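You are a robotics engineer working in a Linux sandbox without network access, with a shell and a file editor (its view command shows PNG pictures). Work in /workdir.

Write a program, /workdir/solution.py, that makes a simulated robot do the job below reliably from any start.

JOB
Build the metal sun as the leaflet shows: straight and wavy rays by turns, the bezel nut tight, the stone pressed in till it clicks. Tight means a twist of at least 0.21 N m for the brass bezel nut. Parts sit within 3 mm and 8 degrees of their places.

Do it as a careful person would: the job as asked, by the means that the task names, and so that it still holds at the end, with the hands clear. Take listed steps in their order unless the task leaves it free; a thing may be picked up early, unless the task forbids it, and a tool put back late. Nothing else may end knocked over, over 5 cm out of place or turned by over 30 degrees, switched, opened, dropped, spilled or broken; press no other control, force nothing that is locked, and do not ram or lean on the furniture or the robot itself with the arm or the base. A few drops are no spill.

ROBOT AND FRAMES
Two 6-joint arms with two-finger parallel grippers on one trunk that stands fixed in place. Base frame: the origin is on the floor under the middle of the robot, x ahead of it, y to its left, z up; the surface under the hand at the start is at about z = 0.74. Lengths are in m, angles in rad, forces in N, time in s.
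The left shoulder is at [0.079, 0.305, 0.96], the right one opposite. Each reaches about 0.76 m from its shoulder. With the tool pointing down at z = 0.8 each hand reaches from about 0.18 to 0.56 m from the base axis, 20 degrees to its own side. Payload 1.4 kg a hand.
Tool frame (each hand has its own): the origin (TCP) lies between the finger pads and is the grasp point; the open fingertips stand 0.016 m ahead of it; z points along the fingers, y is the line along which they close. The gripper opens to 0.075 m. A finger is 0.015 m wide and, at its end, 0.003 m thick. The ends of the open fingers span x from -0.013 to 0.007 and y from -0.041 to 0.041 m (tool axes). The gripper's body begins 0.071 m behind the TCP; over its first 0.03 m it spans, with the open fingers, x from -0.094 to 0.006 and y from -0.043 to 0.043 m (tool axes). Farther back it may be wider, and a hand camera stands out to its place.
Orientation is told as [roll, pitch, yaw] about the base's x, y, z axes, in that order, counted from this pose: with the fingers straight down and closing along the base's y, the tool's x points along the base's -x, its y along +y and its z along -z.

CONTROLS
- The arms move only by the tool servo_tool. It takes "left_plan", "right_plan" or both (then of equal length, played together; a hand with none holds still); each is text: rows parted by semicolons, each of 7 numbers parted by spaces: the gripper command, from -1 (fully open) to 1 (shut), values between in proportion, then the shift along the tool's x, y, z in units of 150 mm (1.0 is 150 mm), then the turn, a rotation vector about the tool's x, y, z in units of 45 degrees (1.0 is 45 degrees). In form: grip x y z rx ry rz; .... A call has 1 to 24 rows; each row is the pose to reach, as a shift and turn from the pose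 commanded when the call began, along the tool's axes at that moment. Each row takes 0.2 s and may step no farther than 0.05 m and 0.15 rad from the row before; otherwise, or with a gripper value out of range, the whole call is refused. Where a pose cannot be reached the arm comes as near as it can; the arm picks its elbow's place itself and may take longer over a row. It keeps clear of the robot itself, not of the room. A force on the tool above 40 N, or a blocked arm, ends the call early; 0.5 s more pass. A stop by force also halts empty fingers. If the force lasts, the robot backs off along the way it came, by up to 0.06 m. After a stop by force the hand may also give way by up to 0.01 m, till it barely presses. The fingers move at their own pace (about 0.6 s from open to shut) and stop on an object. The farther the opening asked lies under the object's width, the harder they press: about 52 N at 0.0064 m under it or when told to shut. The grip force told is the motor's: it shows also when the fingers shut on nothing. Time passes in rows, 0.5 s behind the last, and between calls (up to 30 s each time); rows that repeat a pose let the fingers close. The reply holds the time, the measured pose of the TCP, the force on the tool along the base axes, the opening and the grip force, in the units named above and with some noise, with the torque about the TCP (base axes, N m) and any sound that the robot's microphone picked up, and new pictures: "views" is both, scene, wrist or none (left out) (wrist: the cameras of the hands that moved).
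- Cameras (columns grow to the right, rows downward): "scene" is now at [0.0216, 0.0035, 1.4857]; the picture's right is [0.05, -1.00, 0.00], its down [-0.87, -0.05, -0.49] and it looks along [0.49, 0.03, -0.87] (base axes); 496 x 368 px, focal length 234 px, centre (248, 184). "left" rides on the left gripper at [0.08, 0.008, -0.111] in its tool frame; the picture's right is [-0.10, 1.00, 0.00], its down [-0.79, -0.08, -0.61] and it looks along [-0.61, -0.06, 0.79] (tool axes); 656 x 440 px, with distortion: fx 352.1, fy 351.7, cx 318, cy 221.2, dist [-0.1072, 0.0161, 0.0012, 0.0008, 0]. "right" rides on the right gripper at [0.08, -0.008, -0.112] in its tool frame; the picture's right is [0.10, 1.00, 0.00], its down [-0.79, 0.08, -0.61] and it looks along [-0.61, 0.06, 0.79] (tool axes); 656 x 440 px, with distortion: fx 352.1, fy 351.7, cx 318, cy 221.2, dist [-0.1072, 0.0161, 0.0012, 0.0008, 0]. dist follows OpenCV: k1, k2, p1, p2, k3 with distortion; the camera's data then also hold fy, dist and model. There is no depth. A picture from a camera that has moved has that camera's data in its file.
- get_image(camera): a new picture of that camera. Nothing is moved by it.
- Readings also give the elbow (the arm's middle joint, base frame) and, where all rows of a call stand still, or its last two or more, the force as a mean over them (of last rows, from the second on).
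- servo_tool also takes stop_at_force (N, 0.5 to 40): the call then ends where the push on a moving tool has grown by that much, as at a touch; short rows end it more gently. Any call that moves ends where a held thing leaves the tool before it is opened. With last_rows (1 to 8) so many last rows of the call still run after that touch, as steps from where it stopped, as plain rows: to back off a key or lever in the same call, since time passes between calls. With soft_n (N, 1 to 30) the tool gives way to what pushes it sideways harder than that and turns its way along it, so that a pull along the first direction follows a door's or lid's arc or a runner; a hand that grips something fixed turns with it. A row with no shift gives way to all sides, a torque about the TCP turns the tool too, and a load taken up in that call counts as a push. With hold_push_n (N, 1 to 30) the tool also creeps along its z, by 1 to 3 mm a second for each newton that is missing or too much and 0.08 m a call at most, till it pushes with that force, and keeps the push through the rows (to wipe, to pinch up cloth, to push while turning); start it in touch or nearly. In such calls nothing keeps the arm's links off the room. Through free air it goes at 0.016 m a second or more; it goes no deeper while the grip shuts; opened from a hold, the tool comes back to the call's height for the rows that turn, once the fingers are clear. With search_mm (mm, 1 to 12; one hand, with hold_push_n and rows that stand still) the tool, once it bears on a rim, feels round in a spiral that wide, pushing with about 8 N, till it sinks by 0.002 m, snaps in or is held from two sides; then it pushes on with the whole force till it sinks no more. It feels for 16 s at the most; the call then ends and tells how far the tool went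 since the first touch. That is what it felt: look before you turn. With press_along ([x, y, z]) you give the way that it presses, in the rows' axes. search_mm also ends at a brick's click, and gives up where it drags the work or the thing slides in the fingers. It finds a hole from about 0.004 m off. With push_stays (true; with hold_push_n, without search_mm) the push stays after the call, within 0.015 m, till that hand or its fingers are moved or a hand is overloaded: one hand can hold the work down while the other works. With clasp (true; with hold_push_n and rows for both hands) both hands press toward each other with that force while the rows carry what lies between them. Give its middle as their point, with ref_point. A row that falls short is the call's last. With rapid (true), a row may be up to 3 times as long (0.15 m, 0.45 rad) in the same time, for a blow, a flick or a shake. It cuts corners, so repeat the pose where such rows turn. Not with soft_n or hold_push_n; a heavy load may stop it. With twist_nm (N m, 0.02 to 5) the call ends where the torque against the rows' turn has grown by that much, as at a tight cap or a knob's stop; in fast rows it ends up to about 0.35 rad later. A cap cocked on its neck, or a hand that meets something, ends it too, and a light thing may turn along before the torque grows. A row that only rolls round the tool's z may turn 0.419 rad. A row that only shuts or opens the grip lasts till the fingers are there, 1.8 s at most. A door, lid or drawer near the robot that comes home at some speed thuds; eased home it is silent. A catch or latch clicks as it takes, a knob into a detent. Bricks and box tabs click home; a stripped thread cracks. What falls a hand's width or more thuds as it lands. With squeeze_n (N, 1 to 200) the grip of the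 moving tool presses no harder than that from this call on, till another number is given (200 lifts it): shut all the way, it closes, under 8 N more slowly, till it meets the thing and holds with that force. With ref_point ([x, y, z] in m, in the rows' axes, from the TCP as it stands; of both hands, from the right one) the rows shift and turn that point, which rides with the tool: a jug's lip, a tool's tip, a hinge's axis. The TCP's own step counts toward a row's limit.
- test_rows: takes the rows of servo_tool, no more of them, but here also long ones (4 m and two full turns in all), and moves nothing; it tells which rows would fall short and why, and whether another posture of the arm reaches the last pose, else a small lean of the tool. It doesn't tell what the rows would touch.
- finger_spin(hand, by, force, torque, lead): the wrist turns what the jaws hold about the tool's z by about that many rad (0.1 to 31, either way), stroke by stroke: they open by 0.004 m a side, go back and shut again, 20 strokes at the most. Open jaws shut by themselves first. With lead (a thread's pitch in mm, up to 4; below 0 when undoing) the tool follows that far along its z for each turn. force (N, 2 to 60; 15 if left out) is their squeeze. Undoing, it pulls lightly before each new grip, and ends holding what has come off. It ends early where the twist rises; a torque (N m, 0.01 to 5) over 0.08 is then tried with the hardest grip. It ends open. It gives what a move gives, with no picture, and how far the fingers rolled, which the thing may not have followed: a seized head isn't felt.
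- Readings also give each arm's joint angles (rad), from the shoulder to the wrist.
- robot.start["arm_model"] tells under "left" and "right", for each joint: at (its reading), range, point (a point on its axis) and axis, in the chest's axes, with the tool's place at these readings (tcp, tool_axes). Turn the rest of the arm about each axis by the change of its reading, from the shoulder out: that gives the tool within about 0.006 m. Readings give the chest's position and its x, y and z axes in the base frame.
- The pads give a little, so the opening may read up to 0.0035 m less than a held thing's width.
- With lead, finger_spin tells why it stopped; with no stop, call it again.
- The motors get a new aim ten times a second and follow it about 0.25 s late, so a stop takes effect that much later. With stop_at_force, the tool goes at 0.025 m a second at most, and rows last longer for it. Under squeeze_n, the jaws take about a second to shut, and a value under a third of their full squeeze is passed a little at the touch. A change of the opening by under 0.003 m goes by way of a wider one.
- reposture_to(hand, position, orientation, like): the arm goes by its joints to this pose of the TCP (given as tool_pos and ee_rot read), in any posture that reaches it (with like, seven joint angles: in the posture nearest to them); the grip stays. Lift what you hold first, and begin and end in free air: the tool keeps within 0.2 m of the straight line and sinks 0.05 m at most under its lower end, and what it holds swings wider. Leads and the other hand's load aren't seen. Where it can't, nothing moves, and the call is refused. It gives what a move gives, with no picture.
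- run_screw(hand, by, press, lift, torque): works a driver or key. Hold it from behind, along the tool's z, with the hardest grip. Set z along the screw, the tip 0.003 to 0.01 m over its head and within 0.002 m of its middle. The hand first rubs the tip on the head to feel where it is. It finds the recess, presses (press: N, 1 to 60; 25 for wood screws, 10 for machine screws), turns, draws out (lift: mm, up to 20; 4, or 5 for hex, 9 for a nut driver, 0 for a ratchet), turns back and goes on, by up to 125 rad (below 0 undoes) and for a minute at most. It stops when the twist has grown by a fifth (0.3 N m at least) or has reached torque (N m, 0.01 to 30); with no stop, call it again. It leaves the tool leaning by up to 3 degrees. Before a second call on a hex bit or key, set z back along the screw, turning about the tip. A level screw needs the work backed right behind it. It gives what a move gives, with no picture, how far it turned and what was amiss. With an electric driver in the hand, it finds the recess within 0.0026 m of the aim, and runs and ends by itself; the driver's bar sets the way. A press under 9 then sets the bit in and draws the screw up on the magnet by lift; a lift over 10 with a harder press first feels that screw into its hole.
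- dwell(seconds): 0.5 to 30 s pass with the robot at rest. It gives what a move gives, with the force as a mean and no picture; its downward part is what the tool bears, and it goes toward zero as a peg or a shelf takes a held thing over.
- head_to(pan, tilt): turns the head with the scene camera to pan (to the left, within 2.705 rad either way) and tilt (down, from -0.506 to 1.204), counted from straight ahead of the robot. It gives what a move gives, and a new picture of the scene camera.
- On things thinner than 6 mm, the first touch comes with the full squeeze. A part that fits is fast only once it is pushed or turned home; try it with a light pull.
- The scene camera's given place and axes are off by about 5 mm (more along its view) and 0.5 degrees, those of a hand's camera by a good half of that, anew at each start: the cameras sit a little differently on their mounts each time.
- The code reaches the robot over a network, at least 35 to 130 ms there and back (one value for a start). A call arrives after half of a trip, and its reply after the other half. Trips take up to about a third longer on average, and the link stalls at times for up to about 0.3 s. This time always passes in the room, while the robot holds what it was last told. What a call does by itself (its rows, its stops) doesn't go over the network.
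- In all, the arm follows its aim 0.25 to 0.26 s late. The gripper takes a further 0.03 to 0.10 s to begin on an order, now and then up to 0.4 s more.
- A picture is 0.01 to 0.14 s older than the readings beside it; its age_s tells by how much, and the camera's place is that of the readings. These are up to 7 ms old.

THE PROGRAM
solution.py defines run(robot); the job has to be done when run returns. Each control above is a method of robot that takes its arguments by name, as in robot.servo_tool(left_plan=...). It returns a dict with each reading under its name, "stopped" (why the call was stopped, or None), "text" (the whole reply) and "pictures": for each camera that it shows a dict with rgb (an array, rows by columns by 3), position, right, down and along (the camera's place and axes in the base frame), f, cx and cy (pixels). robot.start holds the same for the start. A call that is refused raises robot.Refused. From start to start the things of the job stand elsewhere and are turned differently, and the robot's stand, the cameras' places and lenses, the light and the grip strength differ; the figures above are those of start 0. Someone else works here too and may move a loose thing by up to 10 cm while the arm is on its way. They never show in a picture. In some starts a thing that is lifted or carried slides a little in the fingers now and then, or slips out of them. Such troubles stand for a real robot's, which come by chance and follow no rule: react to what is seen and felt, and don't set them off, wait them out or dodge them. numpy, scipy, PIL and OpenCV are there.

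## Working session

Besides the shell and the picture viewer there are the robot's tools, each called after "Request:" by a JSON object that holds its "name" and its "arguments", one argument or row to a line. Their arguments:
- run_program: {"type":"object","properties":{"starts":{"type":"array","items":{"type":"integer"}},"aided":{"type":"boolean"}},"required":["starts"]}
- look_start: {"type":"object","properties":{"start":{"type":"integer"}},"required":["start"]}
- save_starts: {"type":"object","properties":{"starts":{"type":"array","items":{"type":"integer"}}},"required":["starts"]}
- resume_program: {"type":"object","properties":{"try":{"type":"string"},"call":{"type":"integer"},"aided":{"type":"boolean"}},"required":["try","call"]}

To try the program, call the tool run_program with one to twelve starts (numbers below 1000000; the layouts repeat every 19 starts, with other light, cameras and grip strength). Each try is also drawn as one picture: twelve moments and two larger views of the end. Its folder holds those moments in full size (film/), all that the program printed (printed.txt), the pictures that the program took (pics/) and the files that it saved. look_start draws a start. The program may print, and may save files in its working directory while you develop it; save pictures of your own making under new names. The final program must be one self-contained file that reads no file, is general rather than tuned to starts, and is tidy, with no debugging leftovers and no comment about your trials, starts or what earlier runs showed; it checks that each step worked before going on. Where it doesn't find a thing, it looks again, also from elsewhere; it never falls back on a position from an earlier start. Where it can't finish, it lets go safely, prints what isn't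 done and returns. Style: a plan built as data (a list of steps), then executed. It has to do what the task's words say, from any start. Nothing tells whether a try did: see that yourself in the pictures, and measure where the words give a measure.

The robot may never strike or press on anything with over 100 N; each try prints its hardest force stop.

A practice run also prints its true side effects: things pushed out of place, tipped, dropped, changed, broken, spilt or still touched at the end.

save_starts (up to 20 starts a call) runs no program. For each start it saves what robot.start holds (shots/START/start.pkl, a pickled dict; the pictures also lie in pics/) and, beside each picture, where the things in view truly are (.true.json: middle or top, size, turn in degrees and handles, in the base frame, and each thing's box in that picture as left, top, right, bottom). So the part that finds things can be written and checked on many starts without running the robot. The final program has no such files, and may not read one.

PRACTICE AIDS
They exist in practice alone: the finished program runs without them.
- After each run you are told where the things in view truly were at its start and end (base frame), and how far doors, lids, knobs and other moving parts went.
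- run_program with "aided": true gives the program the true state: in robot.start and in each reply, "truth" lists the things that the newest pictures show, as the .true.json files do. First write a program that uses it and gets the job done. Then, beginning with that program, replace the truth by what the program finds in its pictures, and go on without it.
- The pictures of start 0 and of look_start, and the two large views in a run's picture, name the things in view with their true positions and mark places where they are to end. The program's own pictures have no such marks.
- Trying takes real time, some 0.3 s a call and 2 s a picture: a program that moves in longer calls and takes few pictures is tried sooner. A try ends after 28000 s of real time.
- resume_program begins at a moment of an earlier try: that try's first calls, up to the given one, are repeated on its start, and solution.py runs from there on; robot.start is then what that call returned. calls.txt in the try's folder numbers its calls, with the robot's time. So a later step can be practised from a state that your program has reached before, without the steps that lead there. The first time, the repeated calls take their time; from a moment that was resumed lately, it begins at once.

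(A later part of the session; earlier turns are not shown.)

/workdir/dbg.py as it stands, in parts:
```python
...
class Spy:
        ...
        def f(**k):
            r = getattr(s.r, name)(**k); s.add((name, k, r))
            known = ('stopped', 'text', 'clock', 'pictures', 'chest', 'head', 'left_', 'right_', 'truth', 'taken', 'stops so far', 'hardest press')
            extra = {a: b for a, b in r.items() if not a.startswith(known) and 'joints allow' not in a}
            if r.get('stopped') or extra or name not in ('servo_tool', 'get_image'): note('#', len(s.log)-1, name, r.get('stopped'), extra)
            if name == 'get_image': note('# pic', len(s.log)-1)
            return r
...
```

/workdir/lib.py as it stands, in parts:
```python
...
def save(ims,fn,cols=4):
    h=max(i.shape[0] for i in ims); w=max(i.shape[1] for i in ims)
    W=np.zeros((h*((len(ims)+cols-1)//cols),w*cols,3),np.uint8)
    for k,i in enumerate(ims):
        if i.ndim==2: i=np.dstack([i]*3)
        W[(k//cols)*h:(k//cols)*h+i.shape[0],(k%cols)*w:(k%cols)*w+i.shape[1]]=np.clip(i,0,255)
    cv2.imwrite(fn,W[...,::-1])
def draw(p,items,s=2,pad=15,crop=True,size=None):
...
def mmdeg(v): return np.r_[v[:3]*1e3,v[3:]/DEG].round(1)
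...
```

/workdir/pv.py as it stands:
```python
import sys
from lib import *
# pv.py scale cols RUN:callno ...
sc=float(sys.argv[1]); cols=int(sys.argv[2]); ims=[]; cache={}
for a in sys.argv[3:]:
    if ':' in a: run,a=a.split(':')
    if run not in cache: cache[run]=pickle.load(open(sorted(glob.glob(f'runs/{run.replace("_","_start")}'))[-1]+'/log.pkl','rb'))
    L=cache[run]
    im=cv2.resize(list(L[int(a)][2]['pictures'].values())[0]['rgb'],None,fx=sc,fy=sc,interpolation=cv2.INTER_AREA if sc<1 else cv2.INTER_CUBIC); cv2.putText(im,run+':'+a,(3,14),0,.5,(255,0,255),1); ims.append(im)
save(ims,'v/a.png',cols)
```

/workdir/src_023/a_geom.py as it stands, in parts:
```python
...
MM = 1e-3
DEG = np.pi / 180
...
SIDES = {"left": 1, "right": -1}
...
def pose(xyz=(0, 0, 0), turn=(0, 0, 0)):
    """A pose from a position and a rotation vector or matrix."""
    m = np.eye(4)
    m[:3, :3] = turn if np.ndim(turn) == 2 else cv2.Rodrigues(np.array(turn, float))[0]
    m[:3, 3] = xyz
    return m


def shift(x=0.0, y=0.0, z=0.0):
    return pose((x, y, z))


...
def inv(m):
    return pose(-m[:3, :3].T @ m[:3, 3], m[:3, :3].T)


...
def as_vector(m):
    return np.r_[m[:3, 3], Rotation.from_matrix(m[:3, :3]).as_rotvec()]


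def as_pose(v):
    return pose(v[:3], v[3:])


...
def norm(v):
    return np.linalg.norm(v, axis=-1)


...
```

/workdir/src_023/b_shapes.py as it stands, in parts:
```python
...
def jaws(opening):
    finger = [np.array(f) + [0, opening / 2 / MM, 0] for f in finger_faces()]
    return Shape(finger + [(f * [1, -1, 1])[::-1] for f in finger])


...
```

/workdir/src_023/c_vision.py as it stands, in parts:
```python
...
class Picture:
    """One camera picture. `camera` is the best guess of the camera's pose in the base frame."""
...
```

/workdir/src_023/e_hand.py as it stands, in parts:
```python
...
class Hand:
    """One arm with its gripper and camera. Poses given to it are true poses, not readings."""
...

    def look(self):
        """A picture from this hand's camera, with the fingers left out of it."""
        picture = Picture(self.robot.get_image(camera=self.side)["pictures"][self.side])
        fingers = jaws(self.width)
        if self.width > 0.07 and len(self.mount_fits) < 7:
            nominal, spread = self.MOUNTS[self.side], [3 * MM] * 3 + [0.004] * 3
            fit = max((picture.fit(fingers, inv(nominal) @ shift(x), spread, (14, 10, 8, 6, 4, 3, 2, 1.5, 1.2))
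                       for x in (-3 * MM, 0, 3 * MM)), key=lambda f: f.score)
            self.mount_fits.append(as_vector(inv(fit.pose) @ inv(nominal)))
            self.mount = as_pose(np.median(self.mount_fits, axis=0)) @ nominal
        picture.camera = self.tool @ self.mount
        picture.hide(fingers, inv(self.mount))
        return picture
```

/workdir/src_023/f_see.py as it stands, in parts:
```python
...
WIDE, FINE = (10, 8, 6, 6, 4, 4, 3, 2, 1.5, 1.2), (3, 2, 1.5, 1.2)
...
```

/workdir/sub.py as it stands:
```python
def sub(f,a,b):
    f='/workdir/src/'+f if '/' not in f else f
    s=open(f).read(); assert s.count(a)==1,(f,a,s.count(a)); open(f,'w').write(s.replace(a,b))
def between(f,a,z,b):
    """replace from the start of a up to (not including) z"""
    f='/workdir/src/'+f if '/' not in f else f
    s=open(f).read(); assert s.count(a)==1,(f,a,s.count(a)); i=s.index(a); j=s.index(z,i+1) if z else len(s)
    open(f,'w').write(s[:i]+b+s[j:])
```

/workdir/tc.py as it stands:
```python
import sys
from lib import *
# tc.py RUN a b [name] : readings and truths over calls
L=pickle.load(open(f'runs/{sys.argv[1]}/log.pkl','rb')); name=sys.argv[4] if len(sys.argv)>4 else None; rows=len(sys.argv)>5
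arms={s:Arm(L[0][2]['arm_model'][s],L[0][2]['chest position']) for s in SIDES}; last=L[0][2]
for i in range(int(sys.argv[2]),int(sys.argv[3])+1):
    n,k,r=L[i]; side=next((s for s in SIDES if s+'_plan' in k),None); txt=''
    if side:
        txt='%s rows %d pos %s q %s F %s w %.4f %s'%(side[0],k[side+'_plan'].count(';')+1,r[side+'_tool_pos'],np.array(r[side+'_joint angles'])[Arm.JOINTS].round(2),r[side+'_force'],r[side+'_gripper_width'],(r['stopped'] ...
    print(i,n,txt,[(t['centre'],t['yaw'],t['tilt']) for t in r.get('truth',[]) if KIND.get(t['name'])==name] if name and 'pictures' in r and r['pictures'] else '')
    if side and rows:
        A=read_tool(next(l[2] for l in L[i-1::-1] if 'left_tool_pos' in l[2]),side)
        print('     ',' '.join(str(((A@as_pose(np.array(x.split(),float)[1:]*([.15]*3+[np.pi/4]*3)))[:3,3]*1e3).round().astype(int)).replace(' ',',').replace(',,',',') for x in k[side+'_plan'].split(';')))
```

```bash
cd /workdir && cat > /tmp/s6.py <<'EOF'
from lib import *
import sys
run=sys.argv[1]
S=pickle.load(open(f'runs/{run}/states.pkl','rb'))
for k,(title,s) in list(S.items())[::3]:
    print(k,title[:30])
    for i,side in enumerate(SIDES):
        h=s['hands'][i]; print('  ',side,'mount',mmdeg(as_vector(h['mount']@inv(Hand.MOUNTS[side]))),len(h['mount_fits']),'off',(s['state'][36*i:36*i+6]*1e3).round(),'sag',(s['state'][36*i+6:36*i+12]*1e3).round())
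for i,side in enumerate(SIDES):
    print(side); print(np.array([mmdeg(v) for v in s['hands'][i]['mount_fits']])); print((s['state'][36*i:36*i+36]*1e3).round().reshape(6,6))
EOF
./py /tmp/s6.py 023_start27 | cut -c1-170 | tail -50; grep -n "measure r" runs/023_start27/dbg.txt | head -30; ./py pv.py 0.7 3 023_27:759 773 260; ./py tc.py 023_start27 758 763 stone
```

```text
   right mount [ 5.3  1.2 -2.9 -0.1 -0.1  0.1] 7 off [ -6.   8.   4. -13.  -5.  78.] sag [  0.  -4. -19. -44.  19.   0.]
464 put a wavy ray into pocket 8
   left mount [ 4.9  0.2 -3.8  0.2 -0.1  0. ] 7 off [  9.  -8.   3. -47.  11. -21.] sag [   0.    6.   -4. -134.   16.    0.]
   right mount [ 5.3  1.2 -2.9 -0.1 -0.1  0.1] 7 off [ -6.   8.   4. -13.  -5.  79.] sag [  0.  -4. -18. -44.  19.   0.]
585 start the bezel nut on the stu
   left mount [ 4.9  0.2 -3.8  0.2 -0.1  0. ] 7 off [  8. -12.   2. -40.  11.  -1.] sag [ 0.  9.  7. 13.  5.  0.]
   right mount [ 5.3  1.2 -2.9 -0.1 -0.1  0.1] 7 off [-4.  8.  5. -0. -4. 69.] sag [  0.  -4. -26.  21.  17.   0.]
763 set the stone on the bezel
   left mount [ 4.9  0.2 -3.8  0.2 -0.1  0. ] 7 off [  9. -12.   4. -41.  10.   1.] sag [ 0. 10.  5. 29.  1.  0.]
   right mount [ 5.3  1.2 -2.9 -0.1 -0.1  0.1] 7 off [-5.  8.  4.  2. -7. 70.] sag [  0.  -5. -32.  21.  12.   0.]
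799 set the stone on the bezel
   left mount [ 4.9  0.2 -3.8  0.2 -0.1  0. ] 7 off [  9. -12.   5. -41.  10.   0.] sag [ 0. 10.  5. 31.  1.  0.]
   right mount [ 5.3  1.2 -2.9 -0.1 -0.1  0.1] 7 off [ -5.   8.   4.   4. -10.  70.] sag [  0.  -5. -31.  14.  13.   0.]
836 set the stone on the bezel
   left mount [ 4.9  0.2 -3.8  0.2 -0.1  0. ] 7 off [ 10. -12.   5. -41.  10.   0.] sag [ 0. 10.  4. 32.  2.  0.]
   right mount [ 5.3  1.2 -2.9 -0.1 -0.1  0.1] 7 off [ -5.   8.   4.   5. -12.  70.] sag [  0.  -5. -29.  10.  13.   0.]
873 set the stone on the bezel
   left mount [ 4.9  0.2 -3.8  0.2 -0.1  0. ] 7 off [ 10. -12.   5. -41.  10.   1.] sag [ 0. 10.  4. 31.  2.  0.]
   right mount [ 5.3  1.2 -2.9 -0.1 -0.1  0.1] 7 off [ -5.   9.   4.   8. -15.  69.] sag [  0.  -5. -26.  -0.  11.   0.]
911 set the stone on the bezel
   left mount [ 4.9  0.2 -3.8  0.2 -0.1  0. ] 7 off [ 10. -12.   4. -41.  10.   1.] sag [ 0. 10.  4. 31.  2.  0.]
   right mount [ 5.3  1.2 -2.9 -0.1 -0.1  0.1] 7 off [ -5.   9.   4.  10. -18.  69.] sag [  0.  -5. -27. -16.   9.   0.]
left
[[ 4.9  0.1 -3.8  0.2 -0.1 -0. ]
 [ 4.8  0.3 -3.6  0.1 -0.1  0. ]
 [ 4.8  0.4 -3.5 -0.  -0.   0. ]
 [ 4.9  0.1 -3.8  0.2 -0.1  0. ]
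 [ 4.9  0.1 -3.8  0.2 -0.1  0. ]
 [ 4.8  0.3 -3.5  0.1 -0.1 -0. ]
 [ 4.9  0.2 -3.8  0.2 -0.   0. ]]
[[ 10. -12.   4. -41.  10.   1.]
 [  0.  10.   4.  31.   2.   0.]
 [-15.  24.   6.  -1.   1.  -0.]
 [ -3.  -9.  -6.   1.  -1.  -1.]
 [ -8.   2.   1.  -5. -17.   0.]
 [ -1.   0.   0.  -8.  -4.   0.]]
right
[[ 5.5  1.2 -2.9 -0.1 -0.1  0.1]
 [ 5.2  1.2 -3.  -0.2 -0.1  0.1]
 [ 5.4  1.2 -3.  -0.2 -0.2  0.1]
 [ 5.6  1.3 -2.9 -0.  -0.1  0.1]
 [ 5.3  1.1 -3.  -0.2 -0.1  0.1]
 [-1.  -0.2 -1.8 -0.   0.1  0. ]
 [-1.1 -0.2 -1.7  0.   0.1  0.1]]
[[ -5.   9.   4.  10. -18.  69.]
 [  0.  -5. -27. -16.   9.   0.]
 [ -6.   9.  -6.  -0.  -1.   1.]
 [ -4.   1.   9.   1.  -0.   0.]
 [  8.  -2.  -1. -11.   4.   0.]
 [ -8.  -3.   3.   1.   3.   1.]]
4:measure r stone [ 432.8 -288.2  743.     0.    -0.     0. ] 0.9
6:measure r nut [ 369.7 -108.8  742.6   -0.    -0.1   -0. ] 0.98
8:measure r wavy [ 308.4 -110.8  740.9    0.    -0.  -106.2] 0.88
10:measure r wavy [586.4 -75.  739.6   0.1  -0.1 -66.6] 0.98
12:measure r straight [413.1 -49.2 740.7  -0.1  -0.1  94.1] 0.97
33:measure r wavy [588.5 -65.5 739.5   0.1  -0.1 -75.3] 0.99
37:measure r wavy [538.3 -96.  740.1   0.1  -0.1 -64.5] 0.97
257:measure r straight [432.  -59.8 739.5  -0.   -0.1  88. ] 0.84
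259:measure r straight [435.1 -61.  739.2   0.1  -0.1  88.9] 0.85
274:measure r straight [433.1 -56.9 739.9   0.   -0.1  89.4] 0.87
290:measure r straight [433.5 -58.3 739.5   0.1  -0.1  89.3] 0.86
306:measure r straight [434.7 -62.  739.    0.   -0.1  88.9] 0.8
323:measure r straight [432.3 -57.2 739.4   0.   -0.1  89.2] 0.9
571:measure r wavy [556.9 -99.4 740.2  -0.   -0.2 -61.4] 0.93
814:measure r stone [ 442.1 -287.3  738.2   -0.1   -0.     0. ] 0.85
828:measure r stone [ 443.1 -286.3  738.9   -0.    -0.1    0. ] 0.9
840:measure r stone [ 445.7 -286.7  738.5   -0.    -0.1 -100.1] 0.88
852:measure r stone [ 440.9 -284.1  739.2   -0.1   -0.1   79.9] 0.92
864:measure r stone [ 439.8 -289.9  739.7    0.1   -0.     0. ] 0.89
877:measure r stone [ 443.7 -286.5  738.8   -0.    -0.   -60.1] 0.85
889:measure r stone [ 442.3 -282.8  738.8    0.1   -0.1 -120. ] 0.87
901:measure r stone [ 439.1 -279.3  741.    -0.1   -0.1    0.1] 0.86
913:measure r stone [ 444.5 -284.1  740.2    0.     0.  -120.1] 0.92
925:measure r stone [ 441.6 -283.   739.1    0.2   -0.1 -159.9] 0.94
937:measure r stone [ 437.  -279.3  741.3   -0.1    0.   100. ] 0.84
951:measure r stone [ 440.6 -287.5  739.9    0.    -0.    -0. ] 0.96
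963:measure r stone [ 445.9 -284.9  739.    -0.     0.1  140. ] 0.88
975:measure r stone [ 442.6 -281.8  739.2   -0.    -0.1    0. ] 0.94
758 servo_tool r rows 14 pos [0.4341, -0.2765, 0.8083] q [-0.05  0.6   1.76  0.76  1.56  1.13] F [0.0, 0.0, 1.3] w 0.0439  
759 get_image  [([0.438, -0.287, 0.748], -143.0, 0)]
760 servo_tool r rows 9 pos [0.4379, -0.2776, 0.7715] q [-0.04  0.69  1.77  0.65  1.57  1.13] F [0.3, -0.5, 1.1] w 0.0439  
761 servo_tool r rows 9 pos [0.4394, -0.2768, 0.7724] q [-0.04  0.69  1.77  0.66  1.57  1.13] F [-0.5, -0.6, 1.7] w 0.0439  
762 servo_tool r rows 9 pos [0.4385, -0.2764, 0.7722] q [-0.04  0.68  1.78  0.65  1.57  1.13] F [0.1, -0.5, 1.4] w 0.0439  
763 servo_tool r rows 3 pos [0.4366, -0.276, 0.7704] q [-0.04  0.68  1.78  0.65  1.57  1.13] F [-0.1, 0.0, 2.8] w 0.0000  
```

View /workdir/v/a.png

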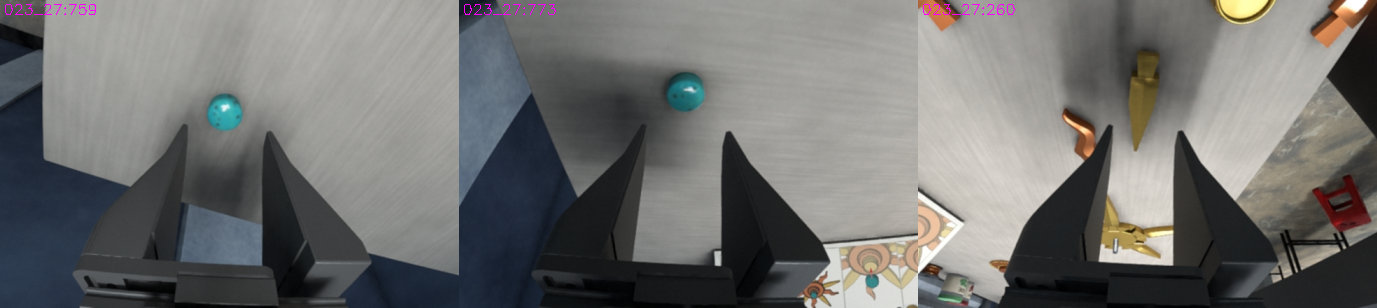

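```bash
cd /workdir && cat > /tmp/s7.py <<'EOF'
from lib import *
run='023_start27'; L=pickle.load(open(f'runs/{run}/log.pkl','rb')); ims=[]
for c in (759,260):
    side,data=list(L[c][2]['pictures'].items())[0]; r=next(l[2] for l in L[c::-1] if 'left_tool_pos' in l[2]); p=Picture(data); w=r[side+'_gripper_width']; f=jaws(w); N=Hand.MOUNTS[side]
    for v in ([5.3,1.2,-2.9,-.1,-.1,.1],[-1,-.2,-1.8,0,.1,0]):
        M=as_pose(np.array(v)*([MM]*3+[DEG]*3))@N
        fit=p.fit(f,inv(M),[1*MM]*3+[.002]*3,FINE); print(c,w,v,round(fit.score),round(fit.share,2),mmdeg(as_vector(inv(fit.pose)@inv(N))))
        ims.append(draw(p,[(f,inv(M))],s=1.4))
save(ims,'v/a.png',2)
EOF
./py /tmp/s7.py
cat > /tmp/s8.py <<'EOF'
from lib import *
for run in sorted(glob.glob('runs/02[23]_*')):
    try: S=pickle.load(open(f'{run}/states.pkl','rb'))
    except: continue
    s=list(S.values())[-1][1]
    for i,side in enumerate(SIDES):
        F=np.array([mmdeg(v) for v in s['hands'][i]['mount_fits']]); print(run[5:],side[0],np.median(F,0),'x:',F[:,0],'flange',(s['state'][36*i+30:36*i+33]*1e3).round(),'foot',(s['state'][36*i+24:36*i+27]*1e3).round())
EOF
./py /tmp/s8.py
```

```text
759 0.0439 [5.3, 1.2, -2.9, -0.1, -0.1, 0.1] 84 0.09 [ 4.9  1.2 -3.6 -0.1 -0.1  0.1]
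759 0.0439 [-1, -0.2, -1.8, 0, 0.1, 0] 242 0.16 [ 0.  -0.3 -1.8  0.   0.1 -0. ]
260 0.036 [5.3, 1.2, -2.9, -0.1, -0.1, 0.1] 120 0.1 [ 5.5  1.3 -2.  -0.1 -0.1  0.1]
260 0.036 [-1, -0.2, -1.8, 0, 0.1, 0] 47 0.06 [-1.2 -0.6 -1.6  0.   0.1  0. ]
022_start0 l [-0.8  0.9  0.9 -0.2  0.   0. ] x: [-0.5 -0.1 -0.8 -0.9 -0.8 -1.  -0.8] flange [-3. -2.  2.] foot [-4. -2. -0.]
022_start0 r [ 0.6  2.  -1.  -0.2  0.1  0. ] x: [0.7 0.6 0.6 0.7 0.6 0.7 0.6] flange [-0. -1. -0.] foot [ 4.  2. -0.]
022_start13 l [0.9 3.6 2.4 0.  0.  0. ] x: [0.8 0.9 1.2 0.9 0.8 0.8 1.3] flange [-1.  0. -0.] foot [3. 1. 0.]
022_start13 r [ 1.3 -1.5 -1.7 -0.2  0.1  0. ] x: [1.3 1.3 1.3 1.3 1.3 1.3 1.3] flange [-1. -0. -0.] foot [-3. -1.  0.]
022_start14 l [ 3.  -4.1 -1.1  0.1  0.1  0.2] x: [2.9 3.  3.  3.  3.  3.  3. ] flange [-0.  2. -1.] foot [ 2.  2. -0.]
022_start14 r [ 4.3 -0.8 -4.7 -0.1  0.2 -0.1] x: [4.3 4.3 4.2 4.3 4.2 4.3] flange [ 0.  1. -0.] foot [-2. -2. -0.]
022_start15 l [ 1.9  2.6 -0.5  0.1 -0.1 -0.1] x: [1.9 1.6 1.9 1.9 1.6 1.9 1.6] flange [-1. -1. -0.] foot [-2. -4. -0.]
022_start15 r [ 1.6 -1.6  3.2  0.1 -0.1  0.1] x: [1.6 1.6 1.6 1.6 1.6 1.7 1.7] flange [-2. -0.  0.] foot [ 2.  4. -0.]
022_start17 l [-3.   0.9  0.4  0.2  0.1  0.1] x: [-3.  -2.9 -3.  -2.9 -3.  -3.  -2.9] flange [-1.  0. -2.] foot [ 4. -1. -2.]
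022_start17 r [ 3.5 -1.4 -2.2  0.   0.   0. ] x: [3.5 3.5 3.5 3.6 3.5 3.5 3.7] flange [-1.  0. -0.] foot [-4.  0.  0.]
022_start18 l [ 1.6 -0.2  0.6 -0.1  0.   0. ] x: [1.6 1.6 1.5 1.6 1.6 1.6 1.6] flange [-0.  0. -1.] foot [-1.  4.  0.]
022_start18 r [ 1.7  1.8  3.5 -0.2 -0.3  0.1] x: [1.7 1.7 1.7 1.7 1.7 1.7 1.7] flange [-1.  0.  1.] foot [ 1. -3. -1.]
022_start3 l [-0.4 -0.4  4.7  0.   0.1  0. ] x: [-0.4 -0.5 -0.4 -0.4 -0.4 -0.4 -0.4] flange [-1. -1.  1.] foot [-1.  1. -1.]
022_start3 r [ 1.95  1.9  -4.3  -0.1   0.    0.  ] x: [1.9 1.9 2.1 1.9 2.1 2. ] flange [-1. -1. -0.] foot [ 2. -1.  0.]
022_start5 l [-3.1 -1.8  1.1  0.2 -0.1 -0.1] x: [-3.1 -3.1 -3.1 -3.1 -3.1 -3.1 -3.1] flange [-1. -2.  0.] foot [-4.  1. -0.]
022_start5 r [ 1.8 -1.5 -2.3 -0.2 -0.2  0.1] x: [1.8 1.8 1.9 1.8 1.8 1.9 1.8] flange [-1. -0. -1.] foot [ 4. -1. -1.]
022_start6 l [-0.6  3.1  1.5 -0.1  0.1  0. ] x: [-0.6 -0.6 -0.6 -0.6 -0.6 -0.6 -0.6] flange [-1.  1. -0.] foot [ 3.  2. -1.]
022_start6 r [ 1.6 -1.2  0.  -0.1  0.  -0.1] x: [1.7 1.5 1.6 1.6 1.5 1.6 1.7] flange [-0.  1. -0.] foot [-3. -2. -0.]
022_start8 l [-0.8  0.4 -0.8  0.4  0.  -0.3] x: [-0.8 -0.8 -0.8 -1.2 -0.8 -0.8 -1. ] flange [-1. -0.  1.] foot [-8.  2. -1.]
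022_start8 r [ 2.2  1.7 -0.7 -0.2 -0.2  0.1] x: [2.2 2.2 2.2 2.2 2.2 2.2 2.2] flange [-3.  0. -0.] foot [ 8. -2.  1.]
022_start9 l [-1.7 -3.1 -1.3  0.4  0.1 -0.2] x: [-1.6 -1.7 -1.1 -1.7 -1.7] flange [ 0.  1. -1.] foot [ 4. -0.  0.]
022_start9 r [ 3.2 -1.2 -0.1  0.   0.  -0.2] x: [3.5 3.1 3.2 3.2 3.1 3.2 3.2] flange [-0. -0. -1.] foot [-4. -0.  0.]
023_start19 l [-4.5 -0.5  5.3 -0.3  0.   0.2] x: [-4.5 -4.5 -4.6 -3.2 -4.5] flange [-3. -1.  1.] foot [-3. -3. -1.]
023_start19 r [ 1.1  1.  -0.1  0.   0.2 -0.1] x: [1.1 1.  1.  1.1 1.  1.1 1.1] flange [-1.  1. -0.] foot [4. 3. 0.]
023_start20 l [-4.5  3.   2.1  0.   0.  -0.1] x: [-4.2 -5.1 -5.5 -4.3 -4.5 -1.2 -5.8] flange [-1. -1.  3.] foot [ 1. -0. -0.]
023_start20 r [-0.9  3.5  0.5  0.  -0.3  0. ] x: [-0.9 -0.9 -0.9 -0.9 -0.9 -0.9 -0.9] flange [-2. -0.  0.] foot [-1. -0. -1.]
023_start21 l [-1.2 -0.9  1.1  0.1 -0.2 -0.2] x: [-1.2 -1.2 -1.1 -1.2 -1.1 -1.2 -1.2] flange [-1.  0. -1.] foot [-0. -0. -1.]
023_start21 r [ 1.5  -2.9  -2.85 -0.2   0.1   0.  ] x: [1.5 1.4 1.5 1.5 1.7 1.7] flange [-1. -0. -1.] foot [ 0.  0. -0.]
023_start23 l [-2.3 -0.6 -0.9  0.1  0.   0.1] x: [-2.3 -2.3 -2.3 -2.3 -2.3] flange [-1.  0. -1.] foot [3. 3. 0.]
023_start23 r [ 0.3  2.2 -0.9  0.  -0.2  0. ] x: [0.3 0.3 0.3 0.3 0.3 0.3 0.2] flange [-1.  0. -1.] foot [-3. -3. -0.]
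023_start25 l [-3.6 -1.2  0.5  0.3 -0.2 -0.2] x: [-3.3 -3.3 -3.3 -3.8 -3.6 -3.6 -3.7] flange [-1.  1. -0.] foot [ 4.  2. -1.]
023_start25 r [-3.2  0.5  3.   0.1  0.1 -0.1] x: [-3.3 -3.7 -2.3 -2.2 -3.2 -2.3 -4. ] flange [-2.  2.  2.] foot [-4. -2. -0.]
023_start26 l [-1.  -1.9 -0.6  0.2  0.   0.1] x: [-1.  -0.9 -0.9 -1.1 -0.9 -1.  -1. ] flange [ 0. -0.  1.] foot [ 3. -0.  0.]
023_start26 r [-1.2 -0.6  0.  -0.4  0.   0.2] x: [-1.2 -1.2 -1.2 -1.2 -1.2 -1.2 -1.2] flange [-0.  1.  2.] foot [-3.  1. -0.]
023_start27 l [ 4.9  0.2 -3.8  0.2 -0.1  0. ] x: [4.9 4.8 4.8 4.9 4.9 4.8 4.9] flange [-1.  0.  0.] foot [-8.  2.  1.]
023_start27 r [ 5.3  1.2 -2.9 -0.1 -0.1  0.1] x: [ 5.5  5.2  5.4  5.6  5.3 -1.  -1.1] flange [-8. -3.  3.] foot [ 8. -2. -1.]
023_start29 l [ 0.   0.3  1.7  0.1 -0.2 -0.1] x: [-0.  -0.1 -0.  -0.  -0.1 -0.  -0. ] flange [0. 2. 0.] foot [-2.  0. -0.]
023_start29 r [ 4.  -0.7 -2.4 -0.1 -0.2  0.1] x: [4. 4. 4. 4. 4. 4. 4.] flange [-1. -0.  0.] foot [ 2. -1.  1.]
023_start30 l [ 0.  -3.6  3.3  0.2 -0.2  0. ] x: [-0.1  0.  -0.1 -0.  -0.  -0.  -0. ] flange [-1.  0. -0.] foot [-1.  2. -0.]
023_start30 r [-3.4 -0.4  0.5  0.  -0.1  0. ] x: [-3.3 -4.7 -3.4 -3.4 -4.6 -3.4 -4.5] flange [-3.  2.  1.] foot [ 1. -1. -2.]
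023_start31 l [-2.4  2.2  1.2  0.1 -0.1 -0.1] x: [-2.4 -2.4 -2.4 -2.4 -2.5 -2.4 -2.4] flange [-1. -1. -3.] foot [-3.  1. -1.]
023_start31 r [ 0.5 -3.6 -2.6 -0.1 -0.1 -0.1] x: [0.5 0.4 0.5 0.5 0.5 0.5 0.5] flange [-0. -1. -0.] foot [ 3. -1. -0.]
023_start33 l [ 0.5  0.1  1.2  0.1 -0.2 -0.1] x: [0.5 0.5 0.5 0.4 0.5 0.5 0.5] flange [-1. -0.  0.] foot [-0.  2. -1.]
023_start33 r [ 1.5 -0.8 -1.7  0.   0.   0. ] x: [1.5 1.5 1.5 1.5 1.5 1.7] flange [-0. -1. -1.] foot [ 0. -2. -0.]
023_start35 l [-1.7  1.3  2.9  0.  -0.3 -0.3] x: [-1.7 -1.7 -1.7 -1.6 -1.7 -1.7 -1.7] flange [-1. -2.  0.] foot [-1. -2. -2.]
023_start35 r [-0.8  1.4  0.2 -0.3 -0.1  0.2] x: [-0.8 -0.9 -0.8 -0.8 -0.8 -0.8 -0.8] flange [-1. -0.  0.] foot [ 1.  3. -0.]
```

View /workdir/v/a.png

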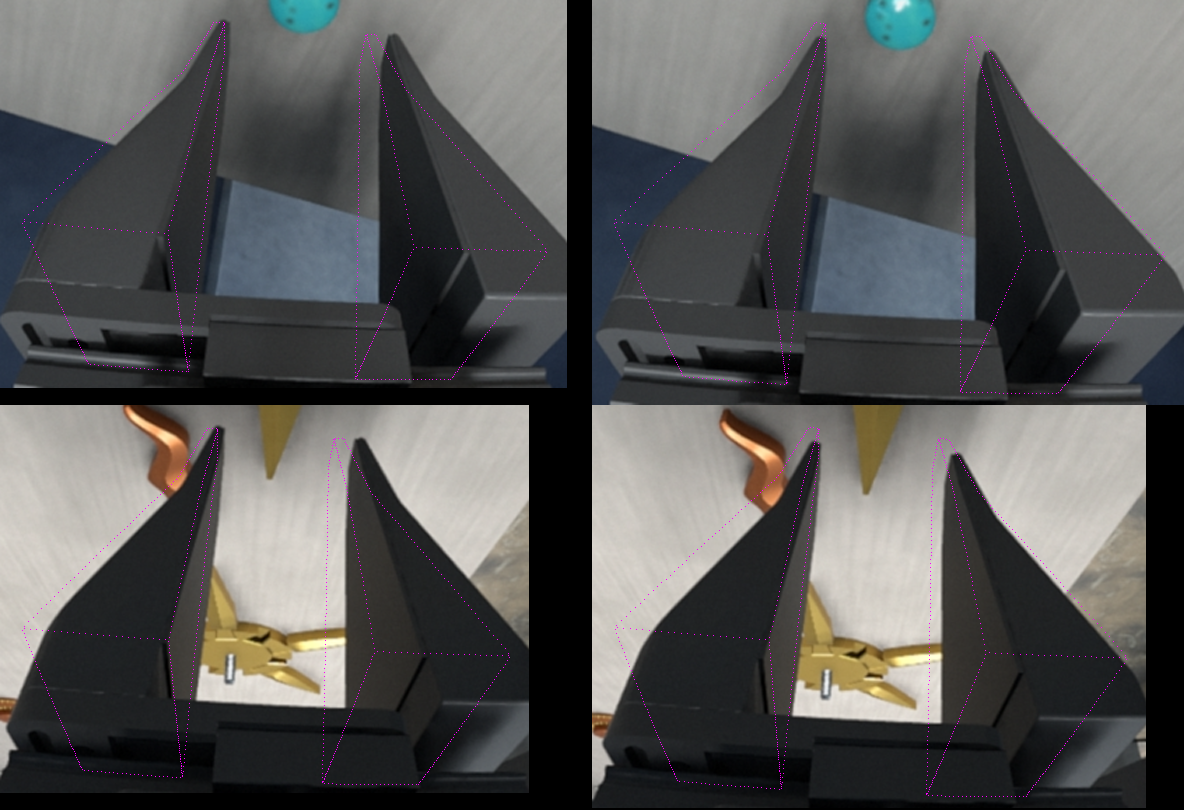

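```bash
cd /workdir && cat > /tmp/s9.py <<'EOF'
from lib import *
out={}
for run in sorted(glob.glob('runs/02[23]_*')):
    try: L=pickle.load(open(f'{run}/log.pkl','rb'))
    except Exception as e: continue
    for side in SIDES:
        E=[]; 
        for n,k,r in L:
            if 'left_tool_pos' in r: w=r[side+'_gripper_width']
            if n in('get_image','start') and side in r['pictures'] and w>0.07 and len(E)<8: E.append((w,r['pictures'][side]))
        out[run[5:],side]=E
    del L
pickle.dump(out,open('v/open_jaws.pkl','wb'))
EOF
./py /tmp/s9.py; cat > /tmp/s10.py <<'EOF'
from lib import *
D=pickle.load(open('v/open_jaws.pkl','rb')); ims=[]
for key in [('023_start27','right'),('023_start27','left'),('023_start30','right'),('023_start25','right'),('023_start20','left'),('023_start19','left'),('023_start33','left')]:
    N=Hand.MOUNTS[key[1]]; print(key)
    for j,(w,d) in enumerate(D[key][:4]):
        p=Picture(d); f=jaws(w); t=time.time()
        fits=sorted((p.fit(f,inv(N)@shift(*np.array(s)*MM),[3*MM]*3+[.004]*3,(10,8,6,4,3,2,1.5,1.2)) for s in itertools.product((-8,-4,0,4,8),(-4,0,4),(-8,0,8))),key=lambda f:-f.score)
        V=[mmdeg(as_vector(inv(x.pose)@inv(N))) for x in fits]; other=next(i for i in range(len(V)) if norm(V[i][:3]-V[0][:3])>2)
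        print('   ',V[0],round(fits[0].score),round(fits[0].share,2),'n',other,'next',V[other][:3],round(fits[other].score),round(time.time()-t,1))
        if j==1: ims.append(draw(p,[(f,fits[0].pose)],s=1))
save(ims,'v/a.png',3)
EOF
./py /tmp/s10.py
```

```text
('023_start27', 'right')
    [-3.4 -2.1 10.3 -0.1 -0.2  0.2] 731 0.46 n 1 next [-2.6 -1.7  8.3] 575 2.6
    [-3.5 -2.1 10.9 -0.2 -0.1  0.1] 935 0.56 n 4 next [ 5.5  1.2 -2.9] 447 2.4
    [-3.5 -2.  10.9 -0.2 -0.1  0.1] 932 0.57 n 2 next [-2.7 -1.9  8.2] 593 2.7
    [-3.5 -2.1 10.9 -0.2 -0.1  0.1] 942 0.56 n 5 next [ 5.4  1.2 -3. ] 500 3.0
('023_start27', 'left')
    [ 5.9  0.3 -6.9  0.  -0.3 -0.1] 677 0.48 n 3 next [ 4.8  0.5 -3.4] 575 3.9
    [ 5.9  0.6 -7.  -0.  -0.3  0.1] 651 0.45 n 4 next [ 4.9  0.2 -3.8] 600 4.3
    [ 5.5  0.5 -5.6  0.  -0.2  0.1] 811 0.48 n 4 next [ 4.7  0.6 -3.3] 582 3.8
    [ 5.5  0.5 -6.1 -0.1 -0.3 -0. ] 666 0.42 n 4 next [ 4.7  0.5 -3.4] 518 3.8
('023_start30', 'right')
    [-5.3  0.2  6.6 -0.2  0.1  0.1] 831 0.5 n 3 next [-9.2  4.   8.8] 494 3.2
    [-5.3  0.2  6.6 -0.2  0.   0.1] 850 0.49 n 3 next [-5.8  0.5  8.7] 628 2.6
    [-5.3  0.2  6.7 -0.2  0.1  0.1] 902 0.53 n 3 next [-4.  -0.7  2.7] 505 2.7
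    [-5.3  0.2  6.6 -0.2  0.1  0. ] 839 0.51 n 3 next [-1.6 -2.2 -0.5] 470 2.7
('023_start25', 'right')
    [-4.2  1.   6.6 -0.   0.3 -0.1] 920 0.52 n 3 next [-4.8  1.4  8.6] 662 3.6
    [-4.2  1.   6.6 -0.   0.2 -0.1] 883 0.51 n 4 next [-4.8  1.3  8.6] 611 3.2
    [-4.2  1.   6.6  0.   0.3 -0. ] 905 0.53 n 1 next [-4.9  1.4  8.6] 684 3.0
    [-4.2  0.9  6.5 -0.   0.3 -0.1] 846 0.52 n 3 next [-4.9  1.4  8.7] 666 3.9
('023_start20', 'left')
    [-5.9  2.7  6.6  0.3  0.  -0.1] 936 0.53 n 4 next [-9.5 -0.8  8.3] 445 2.9
    [-5.9  2.7  6.6  0.3  0.  -0.1] 871 0.47 n 5 next [-7.4  1.2  7.3] 455 3.3
    [-5.9  2.7  6.5  0.3  0.  -0.1] 917 0.5 n 4 next [-9.6  2.8  2. ] 442 2.9
    [-5.9  2.7  6.6  0.3  0.  -0.1] 860 0.48 n 4 next [-7.5  1.1  7.4] 471 3.8
('023_start19', 'left')
    [-5.9 -1.5  9.1  0.1 -0.1 -0. ] 921 0.56 n 6 next [-2.2  0.9  2.8] 502 3.0
    [-5.9 -1.5  9.1  0.1 -0.1 -0.1] 889 0.49 n 6 next [-0.5  2.  -0.5] 439 3.7
    [-5.8 -1.5  9.1  0.1 -0.1 -0.1] 873 0.49 n 6 next [-4.5 -0.9  5.1] 463 3.6
    [-5.9 -1.5  9.   0.2 -0.1 -0. ] 915 0.51 n 6 next [-2.3  0.9  2.9] 501 2.5
('023_start33', 'left')
    [ 0.5  0.   1.2  0.1 -0.2 -0.2] 701 0.46 n 6 next [-0.7 -0.5  4.9] 595 2.7
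    [ 0.5  0.2  1.1  0.  -0.2 -0.1] 657 0.43 n 6 next [ 4.  -0.1  8. ] 422 2.8
    [ 0.5  0.   1.2  0.1 -0.2 -0.1] 760 0.46 n 5 next [-0.8 -0.5  4.9] 620 2.4
    [ 0.5  0.   1.2  0.1 -0.2 -0.1] 706 0.44 n 4 next [-0.7 -0.5  5. ] 552 2.7
```

View /workdir/v/a.png

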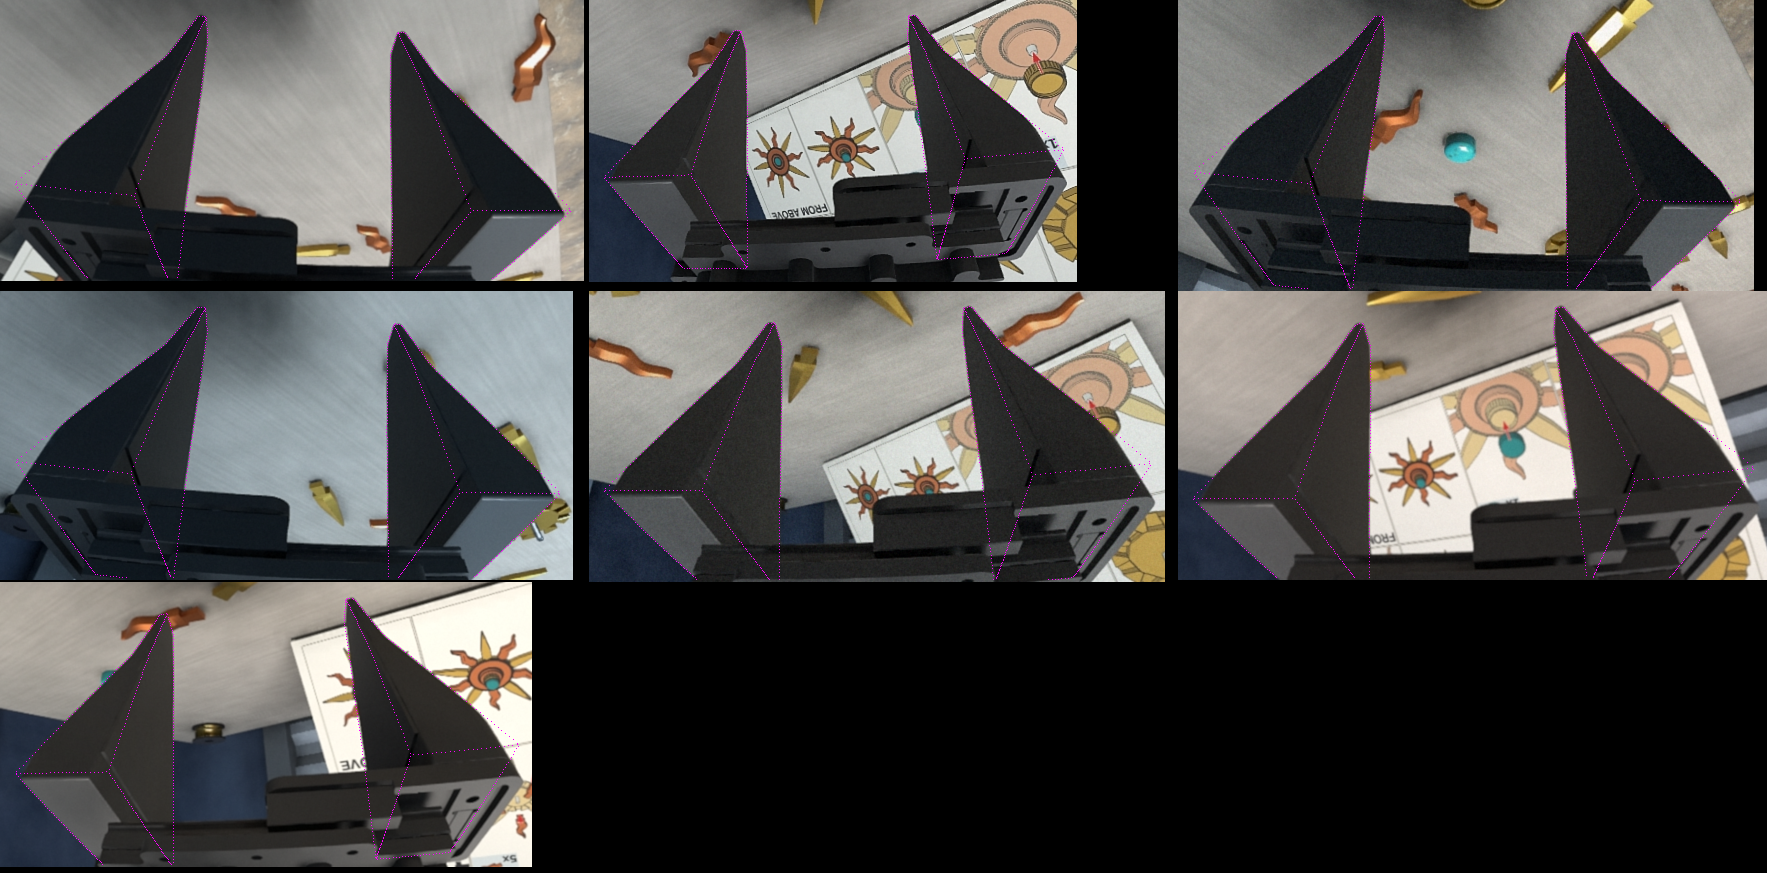

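```bash
cd /workdir && cat > /tmp/e2.py <<'EOF'
from sub import *
between('e_hand.py','''        if self.width > 0.07 and len(self.mount_fits) < 7:''','''        picture.camera = self.tool @ self.mount''','''        if self.width > 0.07 and len(self.mount_fits) < 5:
            self.fit_mount(picture, fingers)
''')
sub('e_hand.py','''    def look(self):
''','''    def fit_mount(self, picture, fingers):
        """Find from the open fingers' edges how the camera truly sits; it is least sure along its view."""
        def best(around, steps, reaches):
            return max((picture.fit(fingers, shift(*np.multiply(step, MM)) @ around, [3 * MM] * 3 + [0.004] * 3, reaches)
                        for step in itertools.product(*steps)), key=lambda f: f.score).pose

        nominal = self.MOUNTS[self.side]
        rough = best(inv(nominal), [(-2.5, 2.5), (-2.5, 2.5), range(-16, 17, 4)], (14, 10, 8, 6, 4, 3))
        fine = best(pose(rough[:3, 3], nominal[:3, :3].T), [[0], [0], np.arange(-3, 4) * 1.2], (6, 4, 3, 2, 1.5, 1.2))
        self.mount_fits.append(as_vector(inv(fine) @ inv(nominal)))
        self.mount = as_pose(np.median(self.mount_fits, axis=0)) @ nominal

    def look(self):
''')
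EOF
./py /tmp/e2.py
cat > /tmp/s10.py <<'EOF'
from lib import *
import sys
D=pickle.load(open('v/open_jaws.pkl','rb')); ims=[]
for key in list(D)[int(sys.argv[1])::2]:
    h=Hand.__new__(Hand); h.side=key[1]; h.mount_fits=[]; t=time.time()
    for j,(w,d) in enumerate(D[key][1:5]):
        p=Picture(d); h.fit_mount(p,jaws(w))
    F=np.array([mmdeg(v) for v in h.mount_fits]); N=Hand.MOUNTS[key[1]]; fit=p.fit(jaws(w),inv(h.mount),[1e-5]*6,(1.2,))
    print(key[0],key[1][0],np.median(F,0),'cam',((inv(N)@h.mount)[:3,3]*1e3).round(1),'scatter',np.abs(F-np.median(F,0))[:,:3].max(1).round(1),round(fit.score),round(fit.share,2),round((time.time()-t)/4,1),flush=True)
EOF
(./py /tmp/s10.py 0 > /tmp/o0 & ./py /tmp/s10.py 1 > /tmp/o1; wait); cat /tmp/o0 /tmp/o1
```

```text
022_start0 l [-2.3 -0.2  6.   0.4  0.2 -0.3] cam [ 0.4 -1.5  6.2] scatter [0.  0.1 0.1 0. ] 837 0.48 5.5
022_start13 l [ 0.8   3.7   2.6  -0.1  -0.05  0.1 ] cam [ 3.5 -2.6  1.3] scatter [0.  0.  0.  0.1] 776 0.48 6.0
022_start14 l [ 3.   -4.1  -1.15  0.1   0.05  0.15] cam [-4.  -1.2 -2.4] scatter [0.1 0.1 0.1 0. ] 764 0.44 5.0
022_start15 l [ 1.9   2.6  -0.55  0.1  -0.1  -0.1 ] cam [ 2.5 -1.6 -1.8] scatter [0.  0.1 0.1 0. ] 752 0.49 5.5
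022_start17 l [-2.95  0.9   0.4   0.15  0.15  0.1 ] cam [1.7 2.3 2.1] scatter [0.1 0.1 0.1 0.1] 805 0.45 5.5
022_start18 l [ 1.55 -0.2   0.65 -0.1   0.05  0.  ] cam [-0.5 -1.5 -0.4] scatter [0.1 0.1 0.1 1.8] 739 0.42 5.2
022_start3 l [-0.4  -0.4   4.75  0.    0.1   0.  ] cam [-0.3 -2.3  4.1] scatter [0.  0.1 0.  0. ] 824 0.46 5.9
022_start5 l [-3.1 -1.8  1.1  0.2 -0.1 -0.1] cam [-1.3  1.6  2.9] scatter [0. 0. 0. 0.] 746 0.45 5.2
022_start6 l [-0.6  3.1  1.5 -0.1  0.1  0. ] cam [ 3.1 -0.4  1.4] scatter [0.  0.  0.  0.1] 812 0.48 5.3
022_start8 l [-0.8   0.35 -0.8   0.4   0.   -0.3 ] cam [ 0.8  1.  -0.2] scatter [0.  0.1 0.1 0. ] 781 0.43 6.4
022_start9 l [-1.1  -2.75 -3.1   0.3   0.1  -0.1 ] cam [-2.2  3.1 -1.6] scatter [0.1 0.1 0.  0. ] 789 0.44 5.9
023_start19 l [-5.9 -1.5  9.1  0.1 -0.1  0. ] cam [-0.8 -1.1 10.8] scatter [0.  0.1 0.1 0. ] 881 0.51 5.2
023_start20 l [-5.9  2.7  6.6  0.3  0.  -0.1] cam [3.7 0.4 8.7] scatter [0.  0.1 0.  0. ] 914 0.49 4.9
023_start21 l [-1.75 -1.    3.35  0.25  0.05 -0.1 ] cam [-0.5 -0.5  3.8] scatter [0.2 0.1 0.1 0.1] 790 0.46 4.8
023_start23 l [-2.3  -0.6  -0.95  0.1   0.    0.1 ] cam [-0.   2.4  0.7] scatter [0.7 0.1 0.1 0. ] 785 0.45 5.3
023_start25 l [-3.3  -1.2  -0.8   0.3  -0.25 -0.3 ] cam [-0.7  2.5  1.5] scatter [0.1 0.  0.  0. ] 785 0.43 6.6
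023_start26 l [-0.95 -1.95 -0.8   0.2   0.    0.05] cam [-1.5  1.4  0.1] scatter [0.2 0.1 0.1 1.7] 705 0.46 5.9
023_start27 l [ 5.4  0.5 -5.6  0.  -0.2  0.1] cam [ 0.2 -1.4 -7.7] scatter [0.  0.  0.  0.1] 782 0.42 6.8
023_start29 l [-0.05  0.3   1.8   0.2  -0.2  -0.1 ] cam [ 0.4 -1.7  1.4] scatter [0.  0.1 0.1 0. ] 792 0.5 7.8
023_start30 l [-0.4  -3.6   4.65  0.   -0.1   0.  ] cam [-3.5 -2.5  4.1] scatter [0.1 0.  0.9 0.1] 797 0.41 6.4
023_start31 l [-2.4   2.2   1.2   0.15 -0.1  -0.05] cam [2.6 0.7 2.3] scatter [0. 0. 0. 0.] 792 0.47 6.9
023_start33 l [0.   0.   3.   0.2  0.05 0.05] cam [ 0.5 -1.8  2.4] scatter [1.7 0.  0.  0.2] 749 0.44 5.4
023_start35 l [-1.7  1.3  2.9  0.  -0.3 -0.3] cam [ 1.1 -1.2  3.2] scatter [0.  2.  0.  0.1] 794 0.45 5.7
022_start0 r [ 0.65  2.   -1.   -0.2   0.1   0.  ] cam [ 1.6  0.5 -1.1] scatter [0.1 0.  0.  0.1] 860 0.51 6.3
022_start13 r [ 1.45 -1.5  -2.35 -0.25  0.    0.05] cam [-1.8  0.2 -2.8] scatter [0.6 0.5 0.5 0.6] 707 0.4 6.4
022_start14 r [ 4.7  -0.9  -6.35  0.1   0.    0.  ] cam [-0.3  0.  -8. ] scatter [0.1 0.  0.1 0. ] 772 0.47 6.2
022_start15 r [ 1.15 -1.5   4.95 -0.05  0.1  -0.05] cam [-1.6 -3.9  3.1] scatter [0.1 0.1 1.8 0.1] 776 0.5 5.2
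022_start17 r [ 3.6  -1.4  -2.25 -0.1   0.    0.  ] cam [-1.3 -1.5 -4. ] scatter [0.  0.1 0.  0. ] 802 0.46 6.4
022_start18 r [ 1.7  1.8  3.5 -0.2 -0.3  0.1] cam [ 1.7 -4.   1.8] scatter [0.  0.1 0.  0. ] 869 0.52 6.3
022_start3 r [ 2.6  1.6 -6.2  0.  -0.2 -0.1] cam [ 1.8  1.5 -6.4] scatter [0.  0.1 0.  0. ] 792 0.45 5.4
022_start5 r [ 1.9  -1.5  -2.45 -0.25 -0.1   0.1 ] cam [-1.6 -0.4 -3.2] scatter [0.1 0.1 0.  0. ] 813 0.49 4.9
022_start6 r [ 1.6  -1.1  -0.05 -0.05  0.05 -0.1 ] cam [-1.3 -1.2 -1.1] scatter [0.1 0.1 0.  0.2] 785 0.47 5.3
022_start8 r [ 2.2  1.7 -0.7 -0.2 -0.2  0.1] cam [ 1.7 -1.7 -1.8] scatter [0.  0.  0.  0.1] 771 0.46 6.8
022_start9 r [ 3.35 -1.2  -0.7   0.   -0.1  -0.05] cam [-0.9 -2.6 -2.7] scatter [0.6 0.6 0.7 0.6] 711 0.42 5.6
023_start19 r [ 1.05  1.   -0.1   0.    0.2  -0.1 ] cam [ 0.9 -0.2 -0.6] scatter [0.1 0.1 0.1 0.1] 788 0.5 5.0
023_start20 r [-1.45  3.5   2.75 -0.05  0.   -0.1 ] cam [ 3.1 -0.4  3.3] scatter [0.1 0.1 0.1 0.1] 780 0.48 4.8
023_start21 r [ 1.75 -2.9  -4.   -0.1  -0.2   0.15] cam [-2.6  0.4 -4.4] scatter [0.1 0.1 0.1 0.1] 736 0.44 4.8
023_start23 r [ 0.3  2.2 -0.9  0.  -0.2  0. ] cam [ 2.2  0.  -0.7] scatter [0.  0.1 0.  0. ] 833 0.52 5.7
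023_start25 r [-4.2   1.    6.6   0.    0.25 -0.1 ] cam [ 0.3 -0.1  7.9] scatter [0.  0.  0.1 0. ] 902 0.5 6.6
023_start26 r [-1.2 -0.6  0.  -0.4  0.   0.2] cam [-1.2  0.8  0.7] scatter [0. 0. 0. 0.] 819 0.48 6.9
023_start27 r [-3.5 -2.1 10.9 -0.2 -0.1  0.1] cam [-2.7 -4.4 10.7] scatter [0.  0.1 0.  0.1] 844 0.52 6.7
023_start29 r [ 4.   -0.7  -2.4  -0.1  -0.15  0.1 ] cam [-0.4 -2.1 -4.4] scatter [0.1 0.1 0.  0. ] 797 0.52 7.3
023_start30 r [-5.3   0.2   6.65 -0.2   0.05  0.1 ] cam [-0.5  0.2  8.5] scatter [0.1 0.  0.1 0. ] 907 0.53 6.5
023_start31 r [ 0.45 -3.6  -2.6  -0.1  -0.1  -0.1 ] cam [-3.8  0.7 -2.6] scatter [0.  0.1 0.  0. ] 844 0.52 6.6
023_start33 r [ 1.5  -0.8  -1.7  -0.05  0.    0.  ] cam [-0.7 -0.3 -2.3] scatter [0. 0. 0. 0.] 837 0.48 6.7
023_start35 r [-1.1   1.4   1.2  -0.3  -0.05  0.15] cam [0.9 0.1 1.7] scatter [1.  0.9 0.9 1. ] 790 0.43 2.4
```

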